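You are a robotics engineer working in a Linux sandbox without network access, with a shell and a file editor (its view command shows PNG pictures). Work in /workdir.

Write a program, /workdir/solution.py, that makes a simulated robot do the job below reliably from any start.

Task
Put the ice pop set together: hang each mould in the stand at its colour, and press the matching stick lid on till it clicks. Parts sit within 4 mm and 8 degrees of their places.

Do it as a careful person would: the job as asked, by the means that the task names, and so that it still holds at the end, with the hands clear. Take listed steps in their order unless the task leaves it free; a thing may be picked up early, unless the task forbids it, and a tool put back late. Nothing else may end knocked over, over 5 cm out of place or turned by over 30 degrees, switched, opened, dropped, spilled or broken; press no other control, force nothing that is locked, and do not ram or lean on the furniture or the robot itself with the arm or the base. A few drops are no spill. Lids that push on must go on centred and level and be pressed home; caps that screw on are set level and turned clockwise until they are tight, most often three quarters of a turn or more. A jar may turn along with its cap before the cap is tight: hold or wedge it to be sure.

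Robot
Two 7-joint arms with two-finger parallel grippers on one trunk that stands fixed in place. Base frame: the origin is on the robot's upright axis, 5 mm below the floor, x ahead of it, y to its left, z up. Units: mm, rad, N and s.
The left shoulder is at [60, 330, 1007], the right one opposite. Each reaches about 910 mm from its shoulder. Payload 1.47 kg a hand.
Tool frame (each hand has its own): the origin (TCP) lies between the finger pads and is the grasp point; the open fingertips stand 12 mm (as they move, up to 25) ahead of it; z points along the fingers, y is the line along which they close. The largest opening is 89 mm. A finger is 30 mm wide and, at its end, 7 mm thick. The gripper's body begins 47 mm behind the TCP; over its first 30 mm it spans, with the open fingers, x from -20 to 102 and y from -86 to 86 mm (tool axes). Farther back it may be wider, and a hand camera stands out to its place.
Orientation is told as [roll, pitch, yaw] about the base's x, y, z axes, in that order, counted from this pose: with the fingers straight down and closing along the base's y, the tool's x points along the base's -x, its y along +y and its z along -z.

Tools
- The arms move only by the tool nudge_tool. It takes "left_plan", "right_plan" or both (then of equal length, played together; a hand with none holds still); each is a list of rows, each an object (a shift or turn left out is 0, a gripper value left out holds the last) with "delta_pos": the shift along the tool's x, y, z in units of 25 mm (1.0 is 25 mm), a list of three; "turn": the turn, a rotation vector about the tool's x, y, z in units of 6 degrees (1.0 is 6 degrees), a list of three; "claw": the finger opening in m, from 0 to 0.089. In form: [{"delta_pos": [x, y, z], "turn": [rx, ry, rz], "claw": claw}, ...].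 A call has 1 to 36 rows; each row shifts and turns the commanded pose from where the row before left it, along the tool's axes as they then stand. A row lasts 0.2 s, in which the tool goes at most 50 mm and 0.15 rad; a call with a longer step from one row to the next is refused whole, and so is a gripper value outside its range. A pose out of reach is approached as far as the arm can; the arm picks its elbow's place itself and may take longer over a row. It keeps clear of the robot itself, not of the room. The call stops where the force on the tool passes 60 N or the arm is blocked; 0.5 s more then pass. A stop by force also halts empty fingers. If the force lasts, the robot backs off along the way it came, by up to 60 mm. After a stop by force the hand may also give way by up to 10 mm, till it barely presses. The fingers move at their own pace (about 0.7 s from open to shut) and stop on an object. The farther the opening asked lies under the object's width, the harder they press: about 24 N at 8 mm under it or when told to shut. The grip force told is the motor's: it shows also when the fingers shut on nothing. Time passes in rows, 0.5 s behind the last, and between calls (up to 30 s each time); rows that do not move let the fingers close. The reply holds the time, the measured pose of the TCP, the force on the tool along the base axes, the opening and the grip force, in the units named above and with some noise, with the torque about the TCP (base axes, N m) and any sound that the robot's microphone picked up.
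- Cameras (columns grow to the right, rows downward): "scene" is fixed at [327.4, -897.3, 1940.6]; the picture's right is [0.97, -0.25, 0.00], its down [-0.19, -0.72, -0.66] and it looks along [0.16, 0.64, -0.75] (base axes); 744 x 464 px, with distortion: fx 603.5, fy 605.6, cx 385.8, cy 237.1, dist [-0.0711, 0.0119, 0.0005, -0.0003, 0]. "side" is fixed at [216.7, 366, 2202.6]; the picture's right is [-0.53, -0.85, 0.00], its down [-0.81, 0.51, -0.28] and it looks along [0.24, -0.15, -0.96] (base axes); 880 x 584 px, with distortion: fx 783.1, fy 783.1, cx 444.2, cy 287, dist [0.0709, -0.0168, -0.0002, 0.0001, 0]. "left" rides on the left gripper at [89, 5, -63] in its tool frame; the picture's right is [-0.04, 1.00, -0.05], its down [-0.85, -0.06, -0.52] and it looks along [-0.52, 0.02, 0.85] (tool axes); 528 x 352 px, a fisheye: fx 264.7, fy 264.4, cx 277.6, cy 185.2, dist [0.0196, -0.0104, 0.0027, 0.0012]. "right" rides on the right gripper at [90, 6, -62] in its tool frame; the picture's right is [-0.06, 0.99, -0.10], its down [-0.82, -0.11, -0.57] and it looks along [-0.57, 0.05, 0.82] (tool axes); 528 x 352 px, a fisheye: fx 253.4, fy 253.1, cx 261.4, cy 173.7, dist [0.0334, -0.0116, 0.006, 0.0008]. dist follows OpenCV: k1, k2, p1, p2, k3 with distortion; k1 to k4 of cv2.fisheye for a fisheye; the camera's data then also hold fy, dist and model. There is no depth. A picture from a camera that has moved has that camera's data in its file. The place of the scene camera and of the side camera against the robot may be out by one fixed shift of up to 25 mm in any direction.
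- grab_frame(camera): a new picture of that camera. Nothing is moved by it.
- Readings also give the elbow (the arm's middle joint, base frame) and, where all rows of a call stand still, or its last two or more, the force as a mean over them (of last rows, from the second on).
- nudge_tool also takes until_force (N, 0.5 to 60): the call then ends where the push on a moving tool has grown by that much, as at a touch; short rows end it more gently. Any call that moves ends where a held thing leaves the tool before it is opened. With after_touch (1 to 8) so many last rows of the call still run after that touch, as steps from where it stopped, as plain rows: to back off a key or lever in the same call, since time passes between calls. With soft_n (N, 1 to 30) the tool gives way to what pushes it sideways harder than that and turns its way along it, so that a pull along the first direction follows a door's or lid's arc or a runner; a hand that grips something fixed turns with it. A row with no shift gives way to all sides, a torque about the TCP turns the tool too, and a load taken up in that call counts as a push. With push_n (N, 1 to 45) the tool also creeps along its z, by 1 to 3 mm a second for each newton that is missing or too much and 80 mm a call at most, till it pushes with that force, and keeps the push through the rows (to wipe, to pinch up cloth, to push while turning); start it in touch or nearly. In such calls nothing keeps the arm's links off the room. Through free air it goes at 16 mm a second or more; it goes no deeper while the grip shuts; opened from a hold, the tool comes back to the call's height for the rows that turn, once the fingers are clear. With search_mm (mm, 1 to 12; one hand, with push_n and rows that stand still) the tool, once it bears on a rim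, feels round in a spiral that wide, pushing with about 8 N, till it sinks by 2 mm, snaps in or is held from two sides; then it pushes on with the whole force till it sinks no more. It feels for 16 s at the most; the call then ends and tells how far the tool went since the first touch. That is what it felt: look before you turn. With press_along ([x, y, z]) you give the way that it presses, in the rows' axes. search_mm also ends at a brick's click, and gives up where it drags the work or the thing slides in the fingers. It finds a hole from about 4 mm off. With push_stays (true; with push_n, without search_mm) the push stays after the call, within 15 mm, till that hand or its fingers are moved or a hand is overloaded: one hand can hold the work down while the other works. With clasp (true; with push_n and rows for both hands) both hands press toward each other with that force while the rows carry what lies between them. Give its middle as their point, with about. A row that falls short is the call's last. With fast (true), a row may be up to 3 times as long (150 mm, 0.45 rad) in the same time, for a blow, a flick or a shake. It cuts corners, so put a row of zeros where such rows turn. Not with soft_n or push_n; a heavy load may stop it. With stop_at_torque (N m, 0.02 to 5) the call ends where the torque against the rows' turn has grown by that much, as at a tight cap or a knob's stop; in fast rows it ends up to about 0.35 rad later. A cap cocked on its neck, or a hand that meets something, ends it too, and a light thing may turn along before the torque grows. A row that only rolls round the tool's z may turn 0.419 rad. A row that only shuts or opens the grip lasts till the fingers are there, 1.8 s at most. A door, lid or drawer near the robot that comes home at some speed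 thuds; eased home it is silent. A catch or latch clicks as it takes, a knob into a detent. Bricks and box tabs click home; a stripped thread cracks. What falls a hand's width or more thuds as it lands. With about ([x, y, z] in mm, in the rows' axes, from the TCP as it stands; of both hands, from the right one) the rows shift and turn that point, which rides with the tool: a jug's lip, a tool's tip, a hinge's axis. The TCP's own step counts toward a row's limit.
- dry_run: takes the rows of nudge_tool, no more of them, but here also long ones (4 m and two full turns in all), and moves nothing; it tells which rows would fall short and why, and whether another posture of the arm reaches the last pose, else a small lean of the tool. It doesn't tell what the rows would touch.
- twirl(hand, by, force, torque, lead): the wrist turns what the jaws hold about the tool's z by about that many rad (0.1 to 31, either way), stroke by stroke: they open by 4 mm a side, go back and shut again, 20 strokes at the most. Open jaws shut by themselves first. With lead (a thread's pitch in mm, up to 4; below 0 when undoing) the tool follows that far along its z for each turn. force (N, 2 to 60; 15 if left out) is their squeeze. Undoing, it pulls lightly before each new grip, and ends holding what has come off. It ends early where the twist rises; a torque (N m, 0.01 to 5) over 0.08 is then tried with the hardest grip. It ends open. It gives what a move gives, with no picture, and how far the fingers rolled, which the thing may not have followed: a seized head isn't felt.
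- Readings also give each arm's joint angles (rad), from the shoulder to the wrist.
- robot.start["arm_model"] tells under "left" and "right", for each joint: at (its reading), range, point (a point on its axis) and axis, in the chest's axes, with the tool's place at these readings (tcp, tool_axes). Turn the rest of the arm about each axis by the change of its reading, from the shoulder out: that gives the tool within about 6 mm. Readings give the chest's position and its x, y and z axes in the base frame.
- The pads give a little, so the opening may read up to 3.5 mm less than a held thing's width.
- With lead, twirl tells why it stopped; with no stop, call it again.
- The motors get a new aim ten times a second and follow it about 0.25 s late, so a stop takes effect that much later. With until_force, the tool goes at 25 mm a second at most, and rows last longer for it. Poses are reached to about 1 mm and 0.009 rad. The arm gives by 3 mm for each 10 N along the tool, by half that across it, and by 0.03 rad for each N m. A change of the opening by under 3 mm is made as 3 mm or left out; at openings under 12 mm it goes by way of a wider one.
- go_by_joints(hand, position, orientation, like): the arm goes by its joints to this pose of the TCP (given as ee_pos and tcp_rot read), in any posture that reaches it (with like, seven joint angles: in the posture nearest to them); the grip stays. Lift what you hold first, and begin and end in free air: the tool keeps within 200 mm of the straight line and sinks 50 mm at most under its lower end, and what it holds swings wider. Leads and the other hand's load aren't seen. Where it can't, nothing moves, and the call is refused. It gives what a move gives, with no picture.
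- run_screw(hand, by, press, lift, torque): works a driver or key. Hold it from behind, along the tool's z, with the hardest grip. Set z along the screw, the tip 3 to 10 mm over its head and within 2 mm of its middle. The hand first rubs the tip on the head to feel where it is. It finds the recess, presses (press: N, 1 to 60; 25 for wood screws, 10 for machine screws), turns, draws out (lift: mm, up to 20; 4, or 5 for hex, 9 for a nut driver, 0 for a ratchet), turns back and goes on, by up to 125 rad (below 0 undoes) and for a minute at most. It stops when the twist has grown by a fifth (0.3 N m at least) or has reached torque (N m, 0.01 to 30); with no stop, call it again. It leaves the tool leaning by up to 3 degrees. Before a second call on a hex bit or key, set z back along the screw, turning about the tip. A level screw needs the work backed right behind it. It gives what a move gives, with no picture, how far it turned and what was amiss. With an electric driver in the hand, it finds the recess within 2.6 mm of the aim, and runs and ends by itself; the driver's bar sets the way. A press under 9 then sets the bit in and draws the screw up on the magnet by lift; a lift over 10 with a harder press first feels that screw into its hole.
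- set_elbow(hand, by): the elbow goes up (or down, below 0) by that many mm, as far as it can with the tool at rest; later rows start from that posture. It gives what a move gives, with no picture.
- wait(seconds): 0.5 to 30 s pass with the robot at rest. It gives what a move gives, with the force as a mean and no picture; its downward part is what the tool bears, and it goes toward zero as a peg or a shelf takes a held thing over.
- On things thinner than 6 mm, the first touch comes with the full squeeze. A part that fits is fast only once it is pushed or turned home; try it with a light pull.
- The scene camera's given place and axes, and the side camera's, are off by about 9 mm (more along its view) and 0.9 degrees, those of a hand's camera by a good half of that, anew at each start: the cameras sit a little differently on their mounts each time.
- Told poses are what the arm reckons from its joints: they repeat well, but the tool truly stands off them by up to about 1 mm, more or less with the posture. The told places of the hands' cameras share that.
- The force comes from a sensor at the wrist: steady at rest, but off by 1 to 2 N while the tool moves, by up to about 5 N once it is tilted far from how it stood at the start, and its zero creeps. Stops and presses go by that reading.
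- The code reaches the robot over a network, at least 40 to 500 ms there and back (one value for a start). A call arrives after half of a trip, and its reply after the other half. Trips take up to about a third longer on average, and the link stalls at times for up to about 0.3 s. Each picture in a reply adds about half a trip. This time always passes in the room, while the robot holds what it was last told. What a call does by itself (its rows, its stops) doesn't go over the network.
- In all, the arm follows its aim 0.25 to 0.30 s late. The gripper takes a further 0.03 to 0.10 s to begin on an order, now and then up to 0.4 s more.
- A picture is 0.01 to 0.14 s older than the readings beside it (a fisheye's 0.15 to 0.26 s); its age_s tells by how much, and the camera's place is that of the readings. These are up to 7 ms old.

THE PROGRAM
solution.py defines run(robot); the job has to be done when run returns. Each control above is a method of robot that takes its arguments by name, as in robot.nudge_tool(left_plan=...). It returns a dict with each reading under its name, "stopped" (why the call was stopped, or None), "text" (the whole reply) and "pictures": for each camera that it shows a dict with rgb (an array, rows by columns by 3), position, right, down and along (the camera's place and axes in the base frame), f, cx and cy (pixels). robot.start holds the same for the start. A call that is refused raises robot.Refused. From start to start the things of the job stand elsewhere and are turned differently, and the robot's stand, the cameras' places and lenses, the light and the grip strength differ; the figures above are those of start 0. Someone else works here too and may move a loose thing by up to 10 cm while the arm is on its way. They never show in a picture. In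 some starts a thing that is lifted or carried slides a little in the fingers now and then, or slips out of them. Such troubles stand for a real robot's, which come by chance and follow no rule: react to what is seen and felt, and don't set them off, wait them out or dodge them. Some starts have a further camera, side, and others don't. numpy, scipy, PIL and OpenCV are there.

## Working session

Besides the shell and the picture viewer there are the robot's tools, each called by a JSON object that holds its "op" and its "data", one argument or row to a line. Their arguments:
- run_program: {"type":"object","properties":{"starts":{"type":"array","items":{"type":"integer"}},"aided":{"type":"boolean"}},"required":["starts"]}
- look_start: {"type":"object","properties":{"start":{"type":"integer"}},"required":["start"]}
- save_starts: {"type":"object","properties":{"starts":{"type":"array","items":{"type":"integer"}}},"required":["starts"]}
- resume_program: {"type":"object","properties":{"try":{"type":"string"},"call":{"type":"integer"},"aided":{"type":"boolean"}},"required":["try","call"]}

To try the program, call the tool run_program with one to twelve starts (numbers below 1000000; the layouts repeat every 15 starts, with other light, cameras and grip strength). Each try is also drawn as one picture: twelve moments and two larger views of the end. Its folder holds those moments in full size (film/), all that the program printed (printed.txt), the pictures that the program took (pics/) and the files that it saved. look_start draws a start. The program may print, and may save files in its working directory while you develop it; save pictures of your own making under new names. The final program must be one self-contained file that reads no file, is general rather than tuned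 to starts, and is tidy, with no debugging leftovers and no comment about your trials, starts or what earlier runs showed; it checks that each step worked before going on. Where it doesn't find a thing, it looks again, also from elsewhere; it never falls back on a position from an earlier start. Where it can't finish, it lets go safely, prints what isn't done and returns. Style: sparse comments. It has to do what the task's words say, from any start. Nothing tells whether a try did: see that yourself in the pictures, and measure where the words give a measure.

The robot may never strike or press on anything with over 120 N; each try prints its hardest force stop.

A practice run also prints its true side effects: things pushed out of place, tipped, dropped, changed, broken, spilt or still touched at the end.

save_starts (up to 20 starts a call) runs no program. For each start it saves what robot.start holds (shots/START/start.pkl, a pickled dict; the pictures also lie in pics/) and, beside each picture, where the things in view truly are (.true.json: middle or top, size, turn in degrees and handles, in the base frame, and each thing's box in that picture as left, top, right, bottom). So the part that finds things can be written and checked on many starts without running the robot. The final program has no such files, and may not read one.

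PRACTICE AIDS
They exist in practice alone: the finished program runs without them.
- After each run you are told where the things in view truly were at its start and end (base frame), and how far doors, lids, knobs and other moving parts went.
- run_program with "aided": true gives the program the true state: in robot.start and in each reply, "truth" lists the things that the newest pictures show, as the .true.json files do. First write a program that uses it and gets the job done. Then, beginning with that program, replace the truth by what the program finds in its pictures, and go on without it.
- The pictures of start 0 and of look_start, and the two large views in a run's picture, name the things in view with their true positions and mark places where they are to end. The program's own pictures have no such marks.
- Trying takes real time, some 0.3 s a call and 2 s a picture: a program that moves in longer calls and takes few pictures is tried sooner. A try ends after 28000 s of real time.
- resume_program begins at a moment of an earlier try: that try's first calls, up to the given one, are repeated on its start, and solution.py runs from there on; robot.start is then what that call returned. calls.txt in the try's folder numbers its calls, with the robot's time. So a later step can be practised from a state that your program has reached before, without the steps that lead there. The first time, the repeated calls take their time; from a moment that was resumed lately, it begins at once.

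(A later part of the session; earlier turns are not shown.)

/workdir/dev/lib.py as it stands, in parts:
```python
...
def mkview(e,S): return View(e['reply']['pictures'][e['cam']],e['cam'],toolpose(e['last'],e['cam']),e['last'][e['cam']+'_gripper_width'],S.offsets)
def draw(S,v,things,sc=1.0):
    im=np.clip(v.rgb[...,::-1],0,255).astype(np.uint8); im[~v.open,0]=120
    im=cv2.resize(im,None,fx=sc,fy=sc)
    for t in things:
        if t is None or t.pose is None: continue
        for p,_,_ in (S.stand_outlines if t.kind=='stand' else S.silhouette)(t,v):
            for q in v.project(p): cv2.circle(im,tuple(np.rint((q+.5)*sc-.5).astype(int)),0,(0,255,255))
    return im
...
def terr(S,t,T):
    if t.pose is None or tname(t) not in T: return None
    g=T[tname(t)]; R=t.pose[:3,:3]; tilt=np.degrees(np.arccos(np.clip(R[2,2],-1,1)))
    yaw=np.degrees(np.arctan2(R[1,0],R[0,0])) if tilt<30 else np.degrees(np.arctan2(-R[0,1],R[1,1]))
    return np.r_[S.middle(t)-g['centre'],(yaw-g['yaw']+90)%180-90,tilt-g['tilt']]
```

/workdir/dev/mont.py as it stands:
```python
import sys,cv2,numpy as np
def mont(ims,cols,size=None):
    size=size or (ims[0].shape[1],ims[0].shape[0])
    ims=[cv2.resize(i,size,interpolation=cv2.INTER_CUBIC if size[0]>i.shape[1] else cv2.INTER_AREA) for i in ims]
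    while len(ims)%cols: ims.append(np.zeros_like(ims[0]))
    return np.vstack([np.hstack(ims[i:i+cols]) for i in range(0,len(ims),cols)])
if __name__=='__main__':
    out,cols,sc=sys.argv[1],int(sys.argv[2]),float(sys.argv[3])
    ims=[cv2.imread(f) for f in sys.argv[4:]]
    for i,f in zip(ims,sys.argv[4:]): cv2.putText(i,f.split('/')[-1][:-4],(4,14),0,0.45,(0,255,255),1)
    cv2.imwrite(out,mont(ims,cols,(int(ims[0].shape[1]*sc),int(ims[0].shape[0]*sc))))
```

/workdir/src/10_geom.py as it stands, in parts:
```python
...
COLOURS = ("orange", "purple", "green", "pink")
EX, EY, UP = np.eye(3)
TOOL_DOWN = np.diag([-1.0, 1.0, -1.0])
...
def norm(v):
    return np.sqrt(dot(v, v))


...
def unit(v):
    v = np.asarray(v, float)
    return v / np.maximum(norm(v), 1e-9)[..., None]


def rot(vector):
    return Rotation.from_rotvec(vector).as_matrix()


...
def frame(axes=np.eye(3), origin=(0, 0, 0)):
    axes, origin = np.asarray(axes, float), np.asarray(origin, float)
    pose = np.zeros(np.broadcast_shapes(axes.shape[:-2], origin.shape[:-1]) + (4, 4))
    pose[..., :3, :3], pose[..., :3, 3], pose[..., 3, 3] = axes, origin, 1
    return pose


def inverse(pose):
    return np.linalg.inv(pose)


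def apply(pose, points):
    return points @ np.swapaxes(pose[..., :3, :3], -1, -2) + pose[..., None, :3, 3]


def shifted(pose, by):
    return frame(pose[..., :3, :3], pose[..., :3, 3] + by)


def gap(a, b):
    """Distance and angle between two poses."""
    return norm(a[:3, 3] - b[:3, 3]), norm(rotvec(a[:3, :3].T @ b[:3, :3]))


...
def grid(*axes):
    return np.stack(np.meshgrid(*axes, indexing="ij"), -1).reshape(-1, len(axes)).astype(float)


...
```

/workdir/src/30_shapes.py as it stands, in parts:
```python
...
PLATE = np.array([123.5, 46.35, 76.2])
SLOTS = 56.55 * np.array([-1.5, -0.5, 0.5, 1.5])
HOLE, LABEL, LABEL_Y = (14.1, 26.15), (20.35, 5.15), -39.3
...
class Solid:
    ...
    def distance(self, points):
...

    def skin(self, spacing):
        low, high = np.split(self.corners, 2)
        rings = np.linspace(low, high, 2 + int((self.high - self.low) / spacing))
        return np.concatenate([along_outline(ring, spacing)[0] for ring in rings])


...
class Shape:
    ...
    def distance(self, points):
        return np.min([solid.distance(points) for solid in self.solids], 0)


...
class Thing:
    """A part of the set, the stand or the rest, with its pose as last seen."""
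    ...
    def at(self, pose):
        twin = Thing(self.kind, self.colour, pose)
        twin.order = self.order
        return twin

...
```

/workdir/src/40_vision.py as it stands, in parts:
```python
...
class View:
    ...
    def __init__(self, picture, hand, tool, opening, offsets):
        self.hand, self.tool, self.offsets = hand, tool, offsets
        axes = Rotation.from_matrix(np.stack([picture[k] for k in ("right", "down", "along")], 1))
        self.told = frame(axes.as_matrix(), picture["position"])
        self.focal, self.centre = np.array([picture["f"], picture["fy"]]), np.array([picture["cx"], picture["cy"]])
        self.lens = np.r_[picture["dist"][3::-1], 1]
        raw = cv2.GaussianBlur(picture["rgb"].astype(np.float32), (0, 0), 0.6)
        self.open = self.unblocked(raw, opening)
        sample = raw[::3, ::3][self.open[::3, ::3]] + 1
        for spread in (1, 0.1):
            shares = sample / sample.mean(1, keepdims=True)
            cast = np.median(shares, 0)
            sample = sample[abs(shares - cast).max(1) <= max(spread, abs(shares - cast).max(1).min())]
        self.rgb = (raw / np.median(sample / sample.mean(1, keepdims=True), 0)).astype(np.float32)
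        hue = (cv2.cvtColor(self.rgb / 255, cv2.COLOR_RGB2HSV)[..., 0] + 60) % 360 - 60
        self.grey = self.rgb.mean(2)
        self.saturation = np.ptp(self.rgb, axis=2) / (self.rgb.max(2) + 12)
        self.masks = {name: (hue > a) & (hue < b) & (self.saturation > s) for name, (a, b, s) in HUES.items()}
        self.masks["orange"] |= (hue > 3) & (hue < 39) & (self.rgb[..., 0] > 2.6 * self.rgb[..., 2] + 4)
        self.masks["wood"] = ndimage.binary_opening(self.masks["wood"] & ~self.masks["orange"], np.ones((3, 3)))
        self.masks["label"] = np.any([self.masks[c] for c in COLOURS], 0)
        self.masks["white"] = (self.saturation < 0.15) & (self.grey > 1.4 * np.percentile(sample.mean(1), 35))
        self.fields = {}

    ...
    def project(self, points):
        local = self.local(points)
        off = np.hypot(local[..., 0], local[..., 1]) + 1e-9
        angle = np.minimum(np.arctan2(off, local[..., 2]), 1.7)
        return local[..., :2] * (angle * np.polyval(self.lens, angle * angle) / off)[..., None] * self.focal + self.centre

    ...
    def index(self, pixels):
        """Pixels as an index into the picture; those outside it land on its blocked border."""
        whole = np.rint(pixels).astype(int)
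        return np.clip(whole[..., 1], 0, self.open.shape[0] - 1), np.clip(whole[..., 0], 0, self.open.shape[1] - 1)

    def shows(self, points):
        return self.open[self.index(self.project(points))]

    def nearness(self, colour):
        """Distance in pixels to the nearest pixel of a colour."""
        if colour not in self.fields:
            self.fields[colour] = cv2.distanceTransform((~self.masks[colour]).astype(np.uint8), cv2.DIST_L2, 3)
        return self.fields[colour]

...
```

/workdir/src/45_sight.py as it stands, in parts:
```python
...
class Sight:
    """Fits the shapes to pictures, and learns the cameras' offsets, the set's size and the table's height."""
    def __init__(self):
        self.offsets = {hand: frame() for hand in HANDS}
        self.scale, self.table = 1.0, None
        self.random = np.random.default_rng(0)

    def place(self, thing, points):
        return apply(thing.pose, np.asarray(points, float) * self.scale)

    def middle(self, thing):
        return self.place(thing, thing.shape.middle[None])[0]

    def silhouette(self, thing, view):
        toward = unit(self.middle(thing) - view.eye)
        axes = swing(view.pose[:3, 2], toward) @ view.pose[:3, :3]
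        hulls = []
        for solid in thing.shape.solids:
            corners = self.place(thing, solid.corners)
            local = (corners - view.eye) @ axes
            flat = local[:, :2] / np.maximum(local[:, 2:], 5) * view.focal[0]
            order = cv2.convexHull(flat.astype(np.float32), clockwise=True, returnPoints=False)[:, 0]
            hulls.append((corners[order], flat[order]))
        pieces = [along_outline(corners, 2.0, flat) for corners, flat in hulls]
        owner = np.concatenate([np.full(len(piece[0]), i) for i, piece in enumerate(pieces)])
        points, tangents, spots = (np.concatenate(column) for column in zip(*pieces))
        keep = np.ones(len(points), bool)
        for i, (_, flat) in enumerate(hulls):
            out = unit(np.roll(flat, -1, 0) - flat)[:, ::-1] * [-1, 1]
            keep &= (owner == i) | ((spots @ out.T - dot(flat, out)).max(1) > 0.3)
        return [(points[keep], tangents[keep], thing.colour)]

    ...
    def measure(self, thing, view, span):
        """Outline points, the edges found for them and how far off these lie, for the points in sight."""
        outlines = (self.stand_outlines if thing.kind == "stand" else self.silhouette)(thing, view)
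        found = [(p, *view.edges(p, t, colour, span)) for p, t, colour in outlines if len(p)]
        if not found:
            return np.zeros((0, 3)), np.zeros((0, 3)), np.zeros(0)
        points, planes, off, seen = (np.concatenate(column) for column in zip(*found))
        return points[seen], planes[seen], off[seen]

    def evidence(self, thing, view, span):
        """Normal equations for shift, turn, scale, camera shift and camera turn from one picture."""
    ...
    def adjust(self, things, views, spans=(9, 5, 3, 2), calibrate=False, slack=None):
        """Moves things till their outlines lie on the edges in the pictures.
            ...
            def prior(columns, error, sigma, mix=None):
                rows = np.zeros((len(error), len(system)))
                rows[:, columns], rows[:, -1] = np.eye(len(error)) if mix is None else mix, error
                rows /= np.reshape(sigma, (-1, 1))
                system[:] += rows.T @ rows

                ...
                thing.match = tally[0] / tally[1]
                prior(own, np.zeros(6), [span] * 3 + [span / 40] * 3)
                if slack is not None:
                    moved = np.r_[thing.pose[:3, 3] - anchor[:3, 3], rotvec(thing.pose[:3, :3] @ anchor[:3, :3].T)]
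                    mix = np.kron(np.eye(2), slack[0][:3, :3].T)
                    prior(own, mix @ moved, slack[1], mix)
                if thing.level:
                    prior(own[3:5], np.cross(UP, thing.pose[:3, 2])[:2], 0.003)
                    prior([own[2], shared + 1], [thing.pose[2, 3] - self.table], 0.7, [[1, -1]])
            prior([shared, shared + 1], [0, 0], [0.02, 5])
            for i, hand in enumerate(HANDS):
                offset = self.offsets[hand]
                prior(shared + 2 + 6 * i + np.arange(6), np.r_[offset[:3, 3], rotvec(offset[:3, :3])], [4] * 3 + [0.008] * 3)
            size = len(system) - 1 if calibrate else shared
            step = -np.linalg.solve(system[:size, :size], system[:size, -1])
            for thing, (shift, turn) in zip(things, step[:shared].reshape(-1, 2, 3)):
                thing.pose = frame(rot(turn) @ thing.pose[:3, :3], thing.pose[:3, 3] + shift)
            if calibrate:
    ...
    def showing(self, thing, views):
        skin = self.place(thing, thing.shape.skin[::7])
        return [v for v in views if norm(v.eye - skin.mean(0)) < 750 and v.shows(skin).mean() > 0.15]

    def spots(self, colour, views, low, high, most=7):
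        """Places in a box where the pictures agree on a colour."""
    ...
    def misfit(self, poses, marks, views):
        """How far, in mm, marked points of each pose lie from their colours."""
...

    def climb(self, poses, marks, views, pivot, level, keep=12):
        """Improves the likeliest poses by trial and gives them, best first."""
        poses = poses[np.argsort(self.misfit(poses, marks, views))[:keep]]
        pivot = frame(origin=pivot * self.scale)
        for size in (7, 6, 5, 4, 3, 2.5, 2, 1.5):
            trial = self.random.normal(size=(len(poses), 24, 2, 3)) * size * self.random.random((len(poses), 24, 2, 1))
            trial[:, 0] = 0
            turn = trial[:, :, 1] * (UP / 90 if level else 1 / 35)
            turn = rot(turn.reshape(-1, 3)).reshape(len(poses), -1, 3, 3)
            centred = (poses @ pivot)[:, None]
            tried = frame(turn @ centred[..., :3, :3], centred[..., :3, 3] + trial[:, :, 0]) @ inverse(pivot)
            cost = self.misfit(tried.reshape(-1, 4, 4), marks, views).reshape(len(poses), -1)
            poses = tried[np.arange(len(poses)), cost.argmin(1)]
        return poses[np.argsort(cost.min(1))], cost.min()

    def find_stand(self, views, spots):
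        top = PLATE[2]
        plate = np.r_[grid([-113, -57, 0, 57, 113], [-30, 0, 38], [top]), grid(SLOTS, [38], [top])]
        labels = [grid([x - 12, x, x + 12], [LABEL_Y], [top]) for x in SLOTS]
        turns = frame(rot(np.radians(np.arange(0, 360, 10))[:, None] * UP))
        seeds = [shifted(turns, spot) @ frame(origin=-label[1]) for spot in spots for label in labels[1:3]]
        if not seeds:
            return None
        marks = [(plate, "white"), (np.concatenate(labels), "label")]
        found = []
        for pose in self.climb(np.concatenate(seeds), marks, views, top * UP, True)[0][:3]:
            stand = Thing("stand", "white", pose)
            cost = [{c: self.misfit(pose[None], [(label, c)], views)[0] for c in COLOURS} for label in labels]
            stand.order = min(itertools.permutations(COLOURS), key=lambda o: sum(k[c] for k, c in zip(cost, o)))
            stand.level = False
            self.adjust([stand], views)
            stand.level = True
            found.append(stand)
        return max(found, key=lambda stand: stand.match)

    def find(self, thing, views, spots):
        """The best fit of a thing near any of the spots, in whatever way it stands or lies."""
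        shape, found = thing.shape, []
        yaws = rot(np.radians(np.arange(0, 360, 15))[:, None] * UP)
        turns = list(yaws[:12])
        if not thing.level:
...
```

```bash
cd /workdir && cat dev/lib.py dev/t_vis.py dev/survey_run.py; nproc; free -g
```

```text
import sys,glob,pickle,time,os
sys.path.insert(0,'/workdir/dev')
from mont import mont
for _f in sorted(glob.glob('/workdir/src/*.py')): exec(compile(open(_f).read(),_f,'exec'))
np.set_printoptions(precision=2,suppress=True,linewidth=190)
def toolpose(r, h): return frame(Rotation.from_euler('xyz', r[h + '_tcp_rot']).as_matrix() @ TOOL_DOWN, r[h + '_ee_pos'])
def mkview(e,S): return View(e['reply']['pictures'][e['cam']],e['cam'],toolpose(e['last'],e['cam']),e['last'][e['cam']+'_gripper_width'],S.offsets)
def draw(S,v,things,sc=1.0):
    im=np.clip(v.rgb[...,::-1],0,255).astype(np.uint8); im[~v.open,0]=120
    im=cv2.resize(im,None,fx=sc,fy=sc)
    for t in things:
        if t is None or t.pose is None: continue
        for p,_,_ in (S.stand_outlines if t.kind=='stand' else S.silhouette)(t,v):
            for q in v.project(p): cv2.circle(im,tuple(np.rint((q+.5)*sc-.5).astype(int)),0,(0,255,255))
    return im
def tname(t): return {'stand':'mould stand','rest':'wooden lid rest','mould':t.colour+' ice pop mould','lid':t.colour+' stick lid'}[t.kind]
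def terr(S,t,T):
    if t.pose is None or tname(t) not in T: return None
    g=T[tname(t)]; R=t.pose[:3,:3]; tilt=np.degrees(np.arccos(np.clip(R[2,2],-1,1)))
    yaw=np.degrees(np.arctan2(R[1,0],R[0,0])) if tilt<30 else np.degrees(np.arctan2(-R[0,1],R[1,1]))
    return np.r_[S.middle(t)-g['centre'],(yaw-g['yaw']+90)%180-90,tilt-g['tilt']]
exec(open('/workdir/dev/lib.py').read())
for s in sys.argv[1:]:
    D=pickle.load(open(f'runs/005_start{s}/log.pkl','rb')); T=D['truth']; S=Sight(); t0=time.time()
    V=[mkview(e,S) for e in D['log'] if e['tag']=='survey']; t1=time.time()
    lo,hi=(400,-700,715),(1050,750,875)
    sp={c:S.spots(c,V,lo,hi) for c in COLOURS+('wood',)}; t2=time.time()
    st=S.find_stand(V,np.concatenate([sp[c] for c in COLOURS])); S.table=st.pose[2,3]
    S.adjust([st],V,(8,6,4,3,2),calibrate=True); t3=time.time()
    th=[st]+[S.find(Thing(k,c),V,sp[c][:5]) for k in ('mould','lid') for c in COLOURS]+[S.find(Thing('rest','wood'),V,sp['wood'][:4])]; t4=time.time()
    for t in th:
        if t.kind=='mould' and t.pose is not None and t.pose[2,2]>0.98: t.level=True
    m0=[t.match for t in th]
    good=[t for t in th if t.match>0.45]
    S.adjust(good,V,(5,4,3,2,2),calibrate=True); t5=time.time()
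    cal=lambda:[np.r_[o[:3,3],np.degrees(rotvec(o[:3,:3]))] for o in S.offsets.values()]
    print('==',s,np.diff([t0,t1,t2,t3,t4,t5]),'scale',round(S.scale*247,1),T['mould stand']['size'][0],'table',round(S.table,1),T['mould stand']['foot_top_z'][0],*cal())
    c0=cal()
    V2=[mkview(e,S) for e in D['log'] if e['cam'] and e['tag']!='survey']
    S.adjust(good,V+V2,(4,3,2,2),calibrate=True)
    print('   close-survey',*(a-b for a,b in zip(cal(),c0)),round(S.scale*247,1),round(S.table,1),'match',np.array(m0))
    for t,m in zip(th,m0):
        e=terr(S,t,T)
        if len(sys.argv)==2 or e is None or abs(e).max()>2.2: print('  ',t,round(m,2),round(t.match,2),e)
    cv2.imwrite('view/a.png',mont([draw(S,v,th) for v in [V[4],V[10],V[11]]+V2[:2]+V2[-4:]],3))
import pickle
SURVEY = (((560, 330, 1230), (600, 300), 0), ((460, 620, 1200), (680, 400), 110), ((710, 600, 1190), (760, 420), 60),
          ((830, 330, 1220), (800, 300), 0), ((730, 50, 1190), (780, 150), -70), ((450, 60, 1200), (680, 180), -135))
def survey_pose(mount, h, eye, aim, az):
    s = SIDE[h]; eye = np.array(eye) * [1, s, 1]; aim = np.array([aim[0], aim[1] * s, 745])
    R = leaning(np.radians(az * s), 0); R = swing(R @ mount[:3, 2], unit(aim - eye)) @ R
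    return frame(R, eye - R @ mount[:3, 3])
def toolpose(r, h): return frame(Rotation.from_euler('xyz', r[h + '_tcp_rot']).as_matrix() @ TOOL_DOWN, r[h + '_ee_pos'])
def mountof(st, h):
    p = st['pictures'][h]; return inverse(toolpose(st, h)) @ frame(np.stack([p['right'], p['down'], p['along']], 1), p['position'])
def run(robot):
    st = robot.start; last = [st]; log = []; truth = {}
    arms = {h: Arm(st, h) for h in HANDS}; mounts = {h: mountof(st, h) for h in HANDS}
    def follow(h, poses):
        cur = toolpose(last[0], h); rows = []
        for p in poses:
            d = inverse(cur) @ p; cur = p
            rows.append(dict(delta_pos=(d[:3, 3] / 25).tolist(), turn=(rotvec(d[:3, :3]) / np.radians(6)).tolist()))
        rows += [{}]
        for i in range(0, len(rows), 36): last[0] = robot.nudge_tool(**{h + '_plan': rows[i:i + 36]})
    def go(h, pose):
        q, c = arms[h].solve(pose[None])
        if not np.isfinite(c[0]): return False
        q0 = np.array(last[0][h + '_joint angles']); n = 3
        while True:
            P = arms[h].forward(np.linspace(q0, q[0], n))[0]
            if all(gap(a, b)[0] < 42 and gap(a, b)[1] < 0.13 for a, b in zip(P, P[1:])): break
            n += 2
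        follow(h, list(P[1:]))
        log.append(dict(cam=None, tag='move', hand=h, want=q[0], got=last[0][h + '_joint angles'], err=gap(pose, toolpose(last[0], h)), stopped=last[0]['stopped'], clock=last[0]['clock'], n=n))
        return True
    def snap(h, tag):
        r = robot.grab_frame(camera=h)
        for t in r['truth']: truth[t['name']] = t
        log.append(dict(cam=h, tag=tag, reply=r, last={k: v for k, v in last[0].items() if k != 'pictures'}))
    home = {h: survey_pose(mounts[h], h, *SURVEY[0]) for h in HANDS}
    for h in HANDS:
        cur = toolpose(last[0], h)
        follow(h, [shifted(cur, UP * (1150 - cur[2, 3]) * t) for t in (.25, .5, .75, 1)])
        last[0] = robot.go_by_joints(hand=h, position=home[h][:3, 3].tolist(), orientation=Rotation.from_matrix(home[h][:3, :3] @ TOOL_DOWN).as_euler('xyz').tolist(), like=arms[h].solve(home[h][None])[0][0].tolist())
    for h in HANDS:
        for v in SURVEY:
            if go(h, survey_pose(mounts[h], h, *v)): snap(h, 'survey')
        go(h, home[h])
    for h in HANDS:
        for n, t in list(truth.items()):
            if not (n == 'mould stand' or (h == 'left' and n in ('orange ice pop mould', 'green ice pop mould')) or (h == 'right' and 'stick' in n)): continue
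            c = np.array(t['centre']); z = c[2] + 130
            for o in truth.values():
                if o['name'] != 'leaflet' and norm(np.array(o['centre'][:2]) - c[:2]) < 330: z = max(z, o['foot_top_z'][1] + 40)
            d = c - arms[h].shoulder; az = np.arctan2(d[1], d[0])
            p = np.r_[c[:2] - 50 * unit(d[:2]), z]
            if go(h, frame(leaning(az, 0.3), p)) or go(h, frame(leaning(az, 0.8), p)): snap(h, n)
        go(h, home[h])
    pickle.dump(dict(start=st, log=log, truth=truth), open('log.pkl', 'wb'))
2
               total        used        free      shared  buff/cache   available
Mem:               3           0           3           0           0           3
Swap:              0           0           0
```

```bash
cd /workdir && export OMP_NUM_THREADS=1 OPENBLAS_NUM_THREADS=1; (python3 dev/t_vis.py 106 107 108 109 110 111 > /tmp/a.txt 2>&1 &  python3 dev/t_vis.py 112 113 116 118 119 > /tmp/b.txt 2>&1; wait); cat /tmp/a.txt /tmp/b.txt
```

```text
== 106 [0.56 0.41 0.91 3.91 0.56] scale 251.4 252.0 table 746.8 748.0 [ 4.76  2.69 -2.49 -0.05 -0.47 -0.03] [-0.86 -0.09  3.87 -0.58 -0.14 -0.18]
   close-survey [-1.   -0.24 -2.6  -0.07  0.1  -0.04] [ 0.34 -0.19 -2.15 -0.08 -0.04 -0.01] 251.4 748.4 match [0.9  0.77 0.84 0.72 0.94 0.7  0.6  0.46 0.81 0.73]
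   purple lid 0.6 0.47 [-142.9   368.35   34.33   67.85  -69.48]
   green lid 0.46 0.39 [-31.17 690.31  36.69  25.2  -66.11]
== 107 [0.53 0.31 0.87 3.92 0.61] scale 239.3 240.0 table 744.0 743.0 [ 5.02 -1.33  7.07 -0.73  0.05 -0.39] [ 1.96  4.05 -0.46  0.13  0.14  0.33]
   close-survey [-1.8  -1.26  1.19 -0.08  0.2   0.03] [-0.65  0.26  1.24  0.04  0.03  0.01] 238.9 743.5 match [0.96 0.89 0.95 0.95 0.94 0.5  0.89 0.62 0.55 0.83]
   orange lid 0.5 0.42 [-281.39  624.29  -14.2   -16.92    9.59]
   green lid 0.62 0.41 [-233.66  348.43   -8.52  -30.     14.05]
   pink lid 0.55 0.35 [-260.96  490.77   -8.55   24.83    9.52]
== 108 [0.51 0.31 0.78 4.74 0.45] scale 229.7 231.0 table 750.1 747.0 [ 2.2  -1.5   5.85 -0.24  0.95  0.83] [ 0.84 -0.5  -0.76  0.09 -0.63  0.05]
   close-survey [-0.28 -0.84 -0.   -0.06  0.03  0.  ] [-1.58  0.3   1.15  0.04  0.13  0.01] 229.6 749.3 match [0.97 0.84 0.93 0.85 0.66 0.48 0.48 0.79 0.44 0.95]
   stand 0.97 0.97 [0.   0.49 3.48 0.25 0.12]
   orange mould 0.84 0.82 [-0.14 -0.35  2.4   0.77  0.04]
   purple mould 0.93 0.92 [-0.62  0.3   2.62 -0.28  0.16]
   green mould 0.85 0.93 [-1.06  0.63  2.49  0.12  0.03]
   pink mould 0.66 0.95 [0.02 0.16 2.34 0.02 0.06]
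   orange lid 0.48 0.42 [-227.78  434.38   39.54  -78.78  -64.07]
   purple lid 0.48 0.44 [ -9.3  327.87  41.66  17.41 -72.97]
   green lid 0.79 0.87 [ 0.33  0.58  2.9  73.39  0.83]
   pink lid 0.44 0.44 [ -0.51  -0.56   5.39 -36.19  -7.34]
   rest 0.95 0.98 [ 0.74  0.27  3.12 -0.11  0.23]
== 109 [0.49 0.31 0.93 4.33 0.59] scale 237.2 238.0 table 738.5 743.0 [ 1.93 -4.21 -5.38  0.08 -0.28  0.48] [-5.37 -0.28  0.47  0.31  0.11 -0.19]
   close-survey [-0.05  0.57 -5.33 -0.03  0.02  0.01] [-0.97  0.33 -4.22 -0.11  0.01  0.01] 237.4 741.8 match [0.93 0.94 0.88 0.95 0.94 0.48 0.9  0.57 0.8  0.5 ]
   orange lid 0.48 0.51 [244.47 406.93  37.72  61.72 -60.48]
   green lid 0.57 0.38 [ 17.59  -2.83 -15.57  -1.93 -84.71]
   rest 0.5 0.47 [-5.81 34.96  0.13  0.49  0.12]
== 110 [0.49 0.32 0.71 4.49 0.17] scale 234.9 244.0 table 746.3 750.0 [ 0.13 -2.57  2.85  0.05  0.34  0.1 ] [-3.76  3.88  1.06 -0.2  -0.2   0.24]
   close-survey [ 0.09 -1.18 -6.25 -0.14 -0.03  0.02] [-0.11  1.54 -2.63  0.04 -0.03  0.01] 237.2 748.6 match [0.15 0.53 0.79 0.34 0.73 0.39 0.47 0.29 0.37 0.18]
   stand 0.15 0.15 [295.11  80.54   6.38 -70.59   0.02]
   orange mould 0.53 0.93 [-0.27  0.82 -2.85  0.51  0.1 ]
   purple mould 0.79 0.96 [-0.73  0.25 -2.65 -0.46  0.02]
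   green mould 0.34 0.34 [ -81.97 -462.01   33.53  -67.51  170.93]
   pink mould 0.73 0.92 [-0.41 -0.07 -2.38 -0.1   0.03]
   orange lid 0.39 0.39 [215.05 426.31 -20.42  -0.57   3.84]
   purple lid 0.47 0.43 [259.93 445.04  39.57  62.92 -62.02]
   green lid 0.29 0.29 [ 91.31 459.24 -24.44  43.19   7.55]
   pink lid 0.37 0.37 [135.95 517.2  -19.03  52.43   6.42]
   rest 0.18 0.18 [ 1.84 -8.36  5.9   3.21  0.02]
== 111 [0.51 0.33 0.87 4.59 0.53] scale 231.1 232.0 table 730.0 730.0 [ 1.84 -1.27 -0.17  0.03  0.13 -0.1 ] [ 0.21 -3.22  0.53  0.17  0.29  0.49]
   close-survey [-0.39 -0.58 -2.9  -0.08  0.07  0.07] [-0.66  0.06 -2.15 -0.11  0.04  0.03] 231.5 731.4 match [0.96 0.84 0.95 0.95 0.95 0.67 0.76 0.61 0.73 0.05]
   green lid 0.61 0.57 [250.7  718.63  39.2    2.46 -61.5 ]
   rest 0.05 0.05 [-253.55 -475.75   -0.48  -35.47    0.  ]
== 112 [0.56 0.42 0.92 4.41 0.54] scale 254.8 255.0 table 749.9 746.0 [ 4.54 -3.77  5.59 -0.   -0.03  0.1 ] [-0.14  4.22 -3.88  0.2   0.18  0.2 ]
   close-survey [-0.45 -0.23  1.59  0.04  0.05 -0.02] [-0.46 -0.33  1.77 -0.03  0.01  0.03] 254.9 748.0 match [0.92 0.87 0.89 0.95 0.89 0.37 0.66 0.4  0.69 0.74]
   orange lid 0.37 0.37 [178.16  55.62  25.67  77.77 -51.89]
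   purple lid 0.66 0.53 [  0.11   1.66  27.56   0.1  172.57]
   green lid 0.4 0.4 [ 78.72 611.81  41.94  17.81 -63.94]
   pink lid 0.69 0.61 [ 1.08 -0.18  3.33 -0.28  0.67]
== 113 [0.55 0.3  0.93 4.35 0.59] scale 246.4 247.0 table 729.0 730.0 [-1.92  4.81  2.62  0.32  0.17 -0.34] [ 1.12  1.   -0.79 -0.08 -0.1   0.06]
   close-survey [-0.26 -0.09 -2.74 -0.03  0.05 -0.01] [ 0.42  0.97 -1.07  0.04 -0.1  -0.  ] 246.6 730.6 match [0.86 0.62 0.87 0.9  0.96 0.62 0.43 0.67 0.74 0.82]
   orange mould 0.62 0.7 [-0.52 -0.39  0.37  3.78  0.03]
   orange lid 0.62 0.39 [ -0.71   0.62  24.94   1.53 172.72]
   purple lid 0.43 0.43 [  5.85 346.57  26.49 -42.22 -63.55]
== 116 [0.49 0.32 0.87 4.8  0.61] scale 251.8 253.0 table 746.7 745.0 [ 4.13 -0.75  0.57 -0.16  0.11  0.16] [-2.44  3.76  2.12 -0.04 -0.41 -0.41]
   close-survey [-0.26 -0.29  1.74  0.01  0.03 -0.01] [-0.17 -0.29  1.4  -0.01  0.    0.04] 251.6 745.6 match [0.93 0.83 0.95 0.92 0.96 0.73 0.73 0.48 0.62 0.8 ]
   green lid 0.48 0.44 [-106.44  569.03   31.82  -55.53 -103.07]
   pink lid 0.62 0.41 [-22.29 269.19  -7.34  42.45  16.83]
== 118 [0.51 0.32 0.91 4.87 0.58] scale 239.3 240.0 table 741.2 736.0 [ 0.89 -3.79  9.43  0.31  0.17  0.51] [  4.44   6.71 -10.02  -0.52  -0.29  -0.08]
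   close-survey [-0.13 -0.3   1.97  0.04  0.02  0.02] [-0.97  0.13  0.65  0.04  0.08  0.06] 239.7 739.4 match [0.59 0.76 0.77 0.91 0.91 0.54 0.49 0.49 0.48 0.29]
   stand 0.59 0.92 [-0.51  0.59  3.65 -0.25  0.09]
   orange mould 0.76 0.88 [-2.11  0.34  3.06  0.2   0.1 ]
   purple mould 0.77 0.95 [-1.3   1.49  3.79 -0.49  0.09]
   green mould 0.91 0.92 [-1.28  1.43  3.49  0.82  0.07]
   pink mould 0.91 0.95 [-1.73  1.26  3.54  0.25  0.09]
   orange lid 0.54 0.53 [-1.17  0.63  4.76 -0.1   1.12]
   purple lid 0.49 0.71 [-1.85  1.02  2.91  0.6   0.68]
   green lid 0.49 0.45 [248.44 621.82  43.55  69.1  -69.1 ]
   pink lid 0.48 0.51 [184.5  576.97  -6.71 -89.87  15.89]
   rest 0.29 0.29 [4.44 5.   9.3  0.31 0.05]
== 119 [0.52 0.33 0.89 4.79 0.64] scale 225.7 226.0 table 741.1 741.0 [-0.1   3.51 -1.43 -0.19 -0.07  0.24] [-0.7  -0.29  3.34  0.09  0.16 -0.16]
   close-survey [-0.05 -0.19  0.07  0.01  0.01 -0.04] [-0.34 -0.3   1.32  0.01 -0.01 -0.01] 225.3 740.6 match [0.93 0.86 0.93 0.93 0.92 0.53 0.83 0.55 0.78 0.91]
   orange lid 0.53 0.44 [110.94 487.39  34.68  76.92 -63.45]
   green lid 0.55 0.45 [-27.79 481.48  35.67 -53.53 -68.84]
```

```bash
cd /workdir && cat > dev/t.py <<'E'
exec(open('/workdir/dev/lib.py').read())
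ims=[]
for s,idx in ((110,(6,10,11)),(111,(6,8,11)),(118,(6,8,11))):
    D=pickle.load(open(f'runs/005_start{s}/log.pkl','rb')); T=D['truth']; S=Sight()
    V=[mkview(e,S) for e in D['log'] if e['tag']=='survey']
    print(s,T['mould stand']['centre'],T['mould stand']['yaw'],T['wooden lid rest']['centre'])
    for i in idx:
        v=V[i]; im=draw(S,v,[])
        for k,c in (('wood',(255,255,0)),('white',(0,0,255))):
            m=v.masks[k]; im[m&~ndimage.binary_erosion(m)]=c
        ims.append(im)
    lo,hi=(400,-700,715),(1050,750,875)
    for c in COLOURS+('wood',): print(c,S.spots(c,V,lo,hi).astype(int).tolist())
cv2.imwrite('view/a.png',mont(ims,3))
E
python3 dev/t.py
```

```text
110 [737.0, -192.0, 787.0] 130.0 [529.0, -281.0, 782.0]
orange [[728, 124, 795], [520, -316, 819], [680, -380, 715], [968, -204, 803], [1024, -20, 843], [824, -228, 819]]
purple [[800, 316, 803], [536, -124, 755], [952, -244, 803], [1016, -52, 835], [792, -188, 811]]
green [[592, 100, 795], [504, -364, 827], [936, -292, 803], [1008, -76, 819], [752, -140, 819]]
pink [[672, 260, 795], [536, -260, 811], [928, -332, 795], [992, -100, 811], [712, -100, 819], [656, -316, 835], [640, -380, 803]]
wood [[560, -204, 755], [536, -332, 715], [488, -348, 715], [520, -148, 875], [952, -204, 779], [496, -204, 875], [1024, -12, 819]]
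111 [623.0, 19.0, 766.0] 90.0 [626.0, -295.0, 761.0]
orange [[536, 412, 763], [720, 180, 779], [624, -268, 811], [776, 436, 715], [872, -148, 787], [904, 20, 819], [656, -60, 803]]
purple [[696, 292, 779], [624, -324, 811], [872, -188, 787], [896, -4, 811], [656, -4, 803]]
green [[832, 252, 779], [576, -444, 747], [872, -228, 787], [896, -28, 803], [656, 44, 803]]
pink [[552, 196, 779], [632, -212, 811], [864, -268, 787], [888, -52, 795], [656, 100, 803], [752, 404, 819], [624, -300, 819]]
wood [[624, -220, 715], [400, -684, 875], [624, -356, 715], [624, -388, 779], [632, -284, 715], [864, -148, 763], [896, 28, 803]]
118 [691.0, -149.0, 773.0] -110.0 [549.0, -182.0, 768.0]
orange [[592, 156, 787], [552, -156, 819], [968, -84, 795], [1048, 76, 827], [680, -60, 819], [552, -284, 747]]
purple [[840, 4, 787], [560, -100, 819], [952, -124, 795], [1032, 52, 819], [664, -108, 819]]
green [[752, 268, 795], [752, 100, 843], [888, 148, 859], [936, -164, 795], [528, -356, 763], [1016, 28, 811], [648, -164, 811]]
pink [[728, 364, 795], [552, -212, 819], [928, -204, 787], [1008, 12, 787], [624, -220, 811], [568, -108, 787], [552, -108, 851]]
wood [[560, -268, 747], [568, -140, 715], [544, -68, 795], [1048, 84, 811], [960, -84, 779], [520, -692, 851]]
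```

View /workdir/view/a.png

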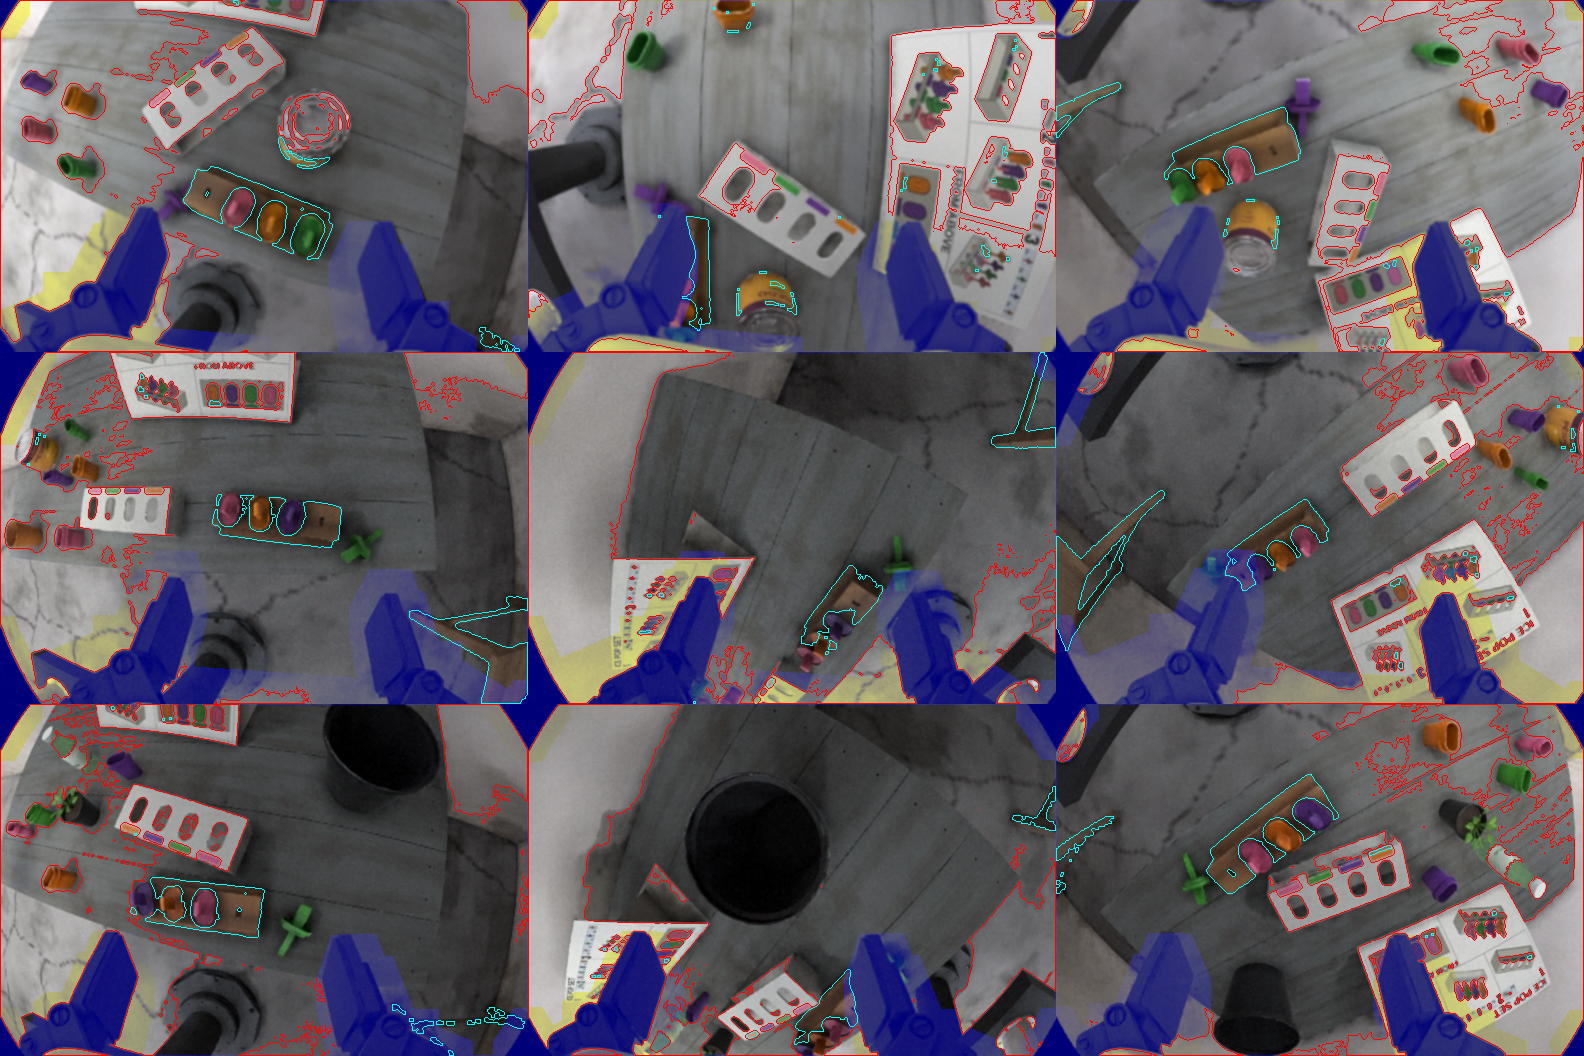

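```bash
cd /workdir && python3 - <<'E'
import re
p='src/30_shapes.py'; s=open(p).read()
s=s.replace('''    def skin(self, spacing):
        low, high = np.split''','''    def hides(self, points, eye):
        x, y = self.top + 0.5 - np.array([0, 0.15 * self.top[0] * self.round])
        bounds = np.array([[-x, -y, self.low], [x, y, self.high]]) + self.at
        crossings = (bounds[:, None] - eye) / (points - eye + 1e-9)
        enters, leaves = crossings.min(0).max(1), crossings.max(0).min(1)
        return (enters < leaves) & (enters < 0.998) & (leaves > 0)

    def skin(self, spacing):
        low, high = np.split''')
open(p,'w').write(s)

p='src/45_sight.py'; s=open(p).read()
s=s.replace('''        self.scale, self.table = 1.0, None
''','''        self.scale, self.table = 1.0, None
        self.stand, self.rest = Thing("stand", "white"), Thing("rest", "wood")
        self.moulds, self.lids = ({c: Thing(kind, c) for c in COLOURS} for kind in ("mould", "lid"))
        self.things = [self.stand, self.rest, *self.moulds.values(), *self.lids.values()]
''')
s=s.replace('''    def silhouette(self, thing, view):''','''    def distance(self, thing, points):
        return thing.shape.distance((points - thing.pose[:3, 3]) @ thing.pose[:3, :3] / self.scale) * self.scale

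    def others(self, thing=None):
        return [other for other in self.things if other.pose is not None and str(other) != str(thing)]

    def hidden(self, points, thing, eye):
        hidden, line = np.zeros(len(points), bool), unit(points - eye)
        for other in self.others(thing):
            if (norm(np.cross(line, self.middle(other) - eye)) < other.shape.radius * self.scale).any():
                local = apply(inverse(other.pose), np.r_[points, [eye]]) / self.scale
                hidden |= np.any([solid.hides(local[:-1], local[-1]) for solid in other.shape.solids], 0)
        return hidden

    def silhouette(self, thing, view):''')
s=s.replace('''        return points[seen], planes[seen], off[seen]''','''        seen &= ~self.hidden(points, thing, view.eye)
        return points[seen], planes[seen], off[seen]''')
i=s.index('    def climb(')
s=s[:i]+'''    def climb(self, poses, marks, views, pivot, level, keep=12):
        """Improves the likeliest poses by trial and gives those that differ, best first."""
        poses = poses[np.argsort(self.misfit(poses, marks, views))[:keep]]
        pivot = frame(origin=pivot * self.scale)
        for size in (7, 6, 5, 4, 3, 2.5, 2, 1.5):
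            trial = self.random.normal(size=(len(poses), 24, 2, 3)) * size * self.random.random((len(poses), 24, 2, 1))
            trial[:, 0] = 0
            turn = trial[:, :, 1] * (UP / 90 if level else 1 / 35)
            turn = rot(turn.reshape(-1, 3)).reshape(len(poses), -1, 3, 3)
            centred = (poses @ pivot)[:, None]
            tried = frame(turn @ centred[..., :3, :3], centred[..., :3, 3] + trial[:, :, 0]) @ inverse(pivot)
            cost = self.misfit(tried.reshape(-1, 4, 4), marks, views).reshape(len(poses), -1)
            poses = tried[np.arange(len(poses)), cost.argmin(1)]
        distinct = []
        for i in np.argsort(cost.min(1)):
            if cost[i].min() < 4 and all(np.any(gap(poses[i], p) > np.array([15, 0.4])) for p in distinct):
                distinct.append(poses[i])
        return distinct

    def stand_guesses(self, views, box):
        top = PLATE[2]
        plate = np.r_[grid([-113, -57, 0, 57, 113], [-30, 0, 38], [top]), grid(SLOTS, [38], [top])]
        labels = [grid([x - 12, x, x + 12], [LABEL_Y], [top]) for x in SLOTS]
        turns = frame(rot(np.radians(np.arange(0, 360, 10))[:, None] * UP))
        spots = {colour: self.spots(colour, views, *box) for colour in COLOURS}
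        marks = [(plate, "white"), (np.concatenate(labels), "label")]
        for spot in np.concatenate([spots[colour] for colour in COLOURS[1:3]]):
            seeds = np.concatenate([shifted(turns, spot) @ frame(origin=-label[1] * self.scale) for label in labels])
            for pose in self.climb(seeds, marks, views, top * UP, True, keep=4)[:2]:
                stand = self.stand.at(pose)
                cost = [{c: self.misfit(pose[None], [(label, c)], views)[0] for c in COLOURS} for label in labels]
                stand.order = min(itertools.permutations(COLOURS), key=lambda o: sum(k[c] for k, c in zip(cost, o)))
                yield stand, views

    def rest_guesses(self, views, box):
        skin = self.rest.shape.skin
        marks = [(skin[::9], "coloured"), (skin[4::19], "wood")]
        turns = frame(rot(np.radians(np.arange(0, 180, 10))[:, None] * UP))
        for spot in self.spots("wood", views, *box):
            seeds = shifted(turns, [*spot[:2], self.table])[:, None] @ frame(origin=grid(range(-100, 101, 20), [-20, 0, 20], [0]))
            for pose in self.climb(seeds.reshape(-1, 4, 4), marks, views, 0 * UP, True, keep=5)[:2]:
                yield self.rest.at(pose), views

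    def part_guesses(self, part, views, box):
        shape = part.shape
        yaws = rot(np.radians(np.arange(0, 360, 15))[:, None] * UP)
        turns = [yaws[:12], yaws[:12] @ TOOL_DOWN]
        for tilt, roll in itertools.product((25, 50, 78, 106, 135), (0, 45, 90, 135)):
            turns.append(yaws[::1 if roll == 0 else 2] @ rot(np.radians(tilt) * EY) @ rot(np.radians(roll) * UP))
        turns = frame(np.concatenate(turns)) @ frame(origin=-shape.middle * self.scale)
        flip = frame(TOOL_DOWN, 2 * shape.middle * self.scale * (part.kind == "mould"))
        marks = [(shape.skin[np.linspace(0, len(shape.skin) - 1, 60).astype(int)], part.colour)]
        mates = [other for other in self.others(part) if other.colour == part.colour]
        for spot in self.spots(part.colour, views, *box):
            near = [v for v in views if v.shows(spot[None])[0]]
            near.sort(key=lambda v: norm(v.eye - spot) + 20 * v.nearness(part.colour)[v.index(v.project(spot))])
            if len(near) > 1 and all(self.distance(mate, spot) > 0 for mate in mates):
                poses = self.climb(shifted(turns, spot), marks, near[:6], shape.middle, False)
                for pose in poses[:3] + [pose @ flip for pose in poses[:1]]:
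                    yield part.at(pose), near[:6]

    def find(self, thing, views, box):
        """The best fit of a thing anywhere in a box, in whatever way it stands or lies."""
        if thing.kind in ("mould", "lid"):
            guesses = self.part_guesses(thing, views, box)
        else:
            guesses = (self.stand_guesses if thing is self.stand else self.rest_guesses)(views, box)
        best = thing.at(None)
        for guess, near in guesses:
            self.adjust([guess], near)
            best = max(best, guess, key=lambda twin: twin.match)
        if best.pose is not None:
            self.adjust([best], sorted(self.showing(best, views), key=lambda v: -self.agreement(best, v))[:6], (4, 3, 2))
        return best

    def agreement(self, thing, view):
        hits, points = self.evidence(thing, view, 3)[1]
        return hits / (points + 300)
'''
s=s.replace('''                    prior([own[2], shared + 1], [thing.pose[2, 3] - self.table], 0.7, [[1, -1]])
''','''                if thing.level and self.table is not None:
                    prior([own[2], shared + 1], [thing.pose[2, 3] - self.table], 0.7, [[1, -1]])
''')
open(p,'w').write(s)
p='src/40_vision.py'; s=open(p).read()
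s=s.replace('''        self.masks["white"] =''','''        self.masks["coloured"] = self.masks["label"] | self.masks["wood"]
        self.masks["white"] =''')
open(p,'w').write(s)
E
cat > dev/t_vis.py <<'E'
exec(open('/workdir/dev/lib.py').read())
for s in sys.argv[1:]:
    D=pickle.load(open(f'runs/005_start{s}/log.pkl','rb')); T=D['truth']; S=Sight(); t0=time.time()
    V=[mkview(e,S) for e in D['log'] if e['tag']=='survey']; t1=time.time()
    box=(400,-700,715),(1050,750,875)
    for t in S.things:
        f=S.find(t,V,box); t.pose,t.match,t.order=f.pose,f.match,f.order
        if t.kind=='mould' and t.pose is not None and t.pose[2,2]>0.98: t.level=True
        if t is S.stand:
            S.table=t.pose[2,3]; m=t.match; S.adjust([t],V,(8,6,4,3,2),calibrate=True); t.match=m
    t4=time.time(); th=S.things
    m0=[t.match for t in th]
    good=[t for t in th if t.match>0.35]
    S.adjust(good,V,(5,4,3,2,2),calibrate=True); t5=time.time()
    m1=[t.match for t in th]
    V2=[mkview(e,S) for e in D['log'] if e['cam'] and e['tag']!='survey']
    S.adjust(good,V+V2,(4,3,2,2),calibrate=True)
    dz=S.table-T['mould stand']['foot_top_z'][0]
    print('==',s,np.diff([t0,t1,t4,t5]),'dz',round(dz,1),np.array(m0),np.array(m1))
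    for t,m in zip(th,m0):
        e=terr(S,t,T)
        if e is not None: e[2]-=dz
        if e is None or abs(e).max()>2.5: print('  ',t,round(m,2),round(t.match,2),e)
    pickle.dump((S.offsets,S.scale,S.table,[(t.pose,t.order,t.level) for t in th]),open(f'runs/005_start{s}/fit.pkl','wb'))
    cv2.imwrite('view/a.png',mont([draw(S,v,th) for v in [V[4],V[10],V[11]]+V2[:2]+V2[-4:]],3))
E
export OMP_NUM_THREADS=1 OPENBLAS_NUM_THREADS=1; (python3 dev/t_vis.py 106 107 108 109 110 111 > /tmp/a.txt 2>&1 &  python3 dev/t_vis.py 105 112 113 116 118 119 > /tmp/b.txt 2>&1; wait); cat /tmp/a.txt /tmp/b.txt
```

```text
== 106 [0.5  7.27 0.61] dz 0.4 [0.56 0.73 0.78 0.85 0.72 0.94 0.76 0.48 0.3  0.93] [0.9  0.84 0.8  0.88 0.77 0.94 0.71 0.46 0.3  0.92]
   purple lid 0.48 0.46 [  4.75   3.     4.   -33.5   -0.84]
   green lid 0.3 0.3 [  5.21 -19.6   -4.44  83.34 -73.51]
== 107 [0.48 6.86 0.66] dz 0.3 [0.51 0.83 0.9  0.95 0.94 0.94 0.55 0.9  0.65 0.64] [0.96 0.94 0.87 0.93 0.94 0.94 0.61 0.91 0.7  0.61]
   orange lid 0.55 0.68 [-0.24 -1.71  4.33  0.99 10.88]
   pink lid 0.64 0.64 [ -2.33  -1.46  25.46  -0.52 173.88]
== 108 [0.44 7.78 0.61] dz 2.4 [0.38 0.96 0.84 0.93 0.85 0.9  0.46 0.59 0.83 0.43] [0.96 0.98 0.84 0.93 0.84 0.89 0.73 0.52 0.87 0.45]
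   purple lid 0.59 0.51 [ 0.07  3.56  2.47 20.59 -1.  ]
   green lid 0.83 0.9 [ 0.28  0.58  0.39 73.48  0.85]
   pink lid 0.43 0.47 [ 3.27 -2.26  3.94 30.03 -1.13]
== 109 [0.44 7.27 0.7 ] dz -1.1 [0.49 0.88 0.94 0.88 0.95 0.94 0.42 0.93 0.55 0.91] [0.94 0.92 0.93 0.9  0.96 0.93 0.51 0.91 0.46 0.92]
   orange lid 0.42 0.62 [ 0.18 -1.98 -2.74 -7.92  2.31]
   green lid 0.55 0.4 [ 16.16  -2.9  -16.2   -0.38 -94.7 ]
== 110 [0.44 8.02 0.59] dz -0.4 [0.43 0.85 0.85 0.93 0.89 0.95 0.37 0.27 0.76 0.85] [0.88 0.87 0.85 0.94 0.86 0.92 0.41 0.27 0.77 0.85]
   orange lid 0.37 0.36 [-1.75 -5.44  3.47 -8.66 20.7 ]
   purple lid 0.27 0.27 [ 407.37 -117.55   34.5    67.93  -10.53]
   green lid 0.76 0.64 [  0.46   1.41  25.3   -1.13 173.63]
== 111 [0.46 8.61 0.46] dz 1.4 [0.3  0.75 0.83 0.94 0.95 0.95 0.84 0.91 0.21 0.9 ] [0.3  0.85 0.88 0.91 0.95 0.93 0.73 0.92 0.21 0.91]
   stand 0.3 0.3 [ 0.94  0.17 -3.97  0.46  0.02]
   green lid 0.21 0.21 [-13.41  13.49   3.86  86.77 -42.38]
== 105 [0.52 8.66 0.71] dz 0.4 [0.67 0.78 0.92 0.95 0.95 0.82 0.8  0.93 0.91 0.92] [0.94 0.89 0.89 0.91 0.96 0.82 0.75 0.92 0.91 0.9 ]
== 112 [0.49 8.12 0.69] dz 2.1 [0.62 0.74 0.87 0.93 0.95 0.94 0.38 0.92 0.58 0.81] [0.92 0.77 0.85 0.93 0.95 0.95 0.29 0.91 0.73 0.79]
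   orange lid 0.38 0.27 [171.23  57.5   37.7   80.16  70.58]
== 113 [0.44 7.75 0.7 ] dz 0.8 [0.86 0.83 0.61 0.88 0.9  0.96 0.84 0.53 0.91 0.91] [0.86 0.9  0.65 0.9  0.85 0.94 0.78 0.57 0.92 0.89]
   orange mould 0.61 0.71 [-1.4   3.52 -3.02  2.92  7.4 ]
   purple lid 0.53 0.68 [ -2.17  -2.4   -6.65 -11.78   3.11]
== 116 [0.44 7.71 0.69] dz 0.2 [0.36 0.8  0.82 0.96 0.92 0.96 0.78 0.87 0.41 0.6 ] [0.73 0.89 0.86 0.95 0.91 0.96 0.75 0.9  0.4  0.55]
   stand 0.36 0.74 [56.83  6.76  0.5   0.57  0.09]
   green lid 0.41 0.31 [ 18.23   1.21 -14.34  -7.61 -71.42]
   pink lid 0.6 0.5 [  0.14  -0.94  28.18  -0.47 175.29]
== 118 [0.45 9.59 0.78] dz 3.2 [0.56 0.65 0.71 0.74 0.92 0.93 0.58 0.6  0.38 0.7 ] [0.96 0.91 0.92 0.94 0.92 0.96 0.63 0.92 0.62 0.88]
== 119 [0.47 7.99 0.73] dz -0.7 [0.42 0.91 0.85 0.93 0.94 0.94 0.56 0.51 0.69 0.9 ] [0.93 0.94 0.83 0.93 0.94 0.95 0.72 0.58 0.87 0.92]
```

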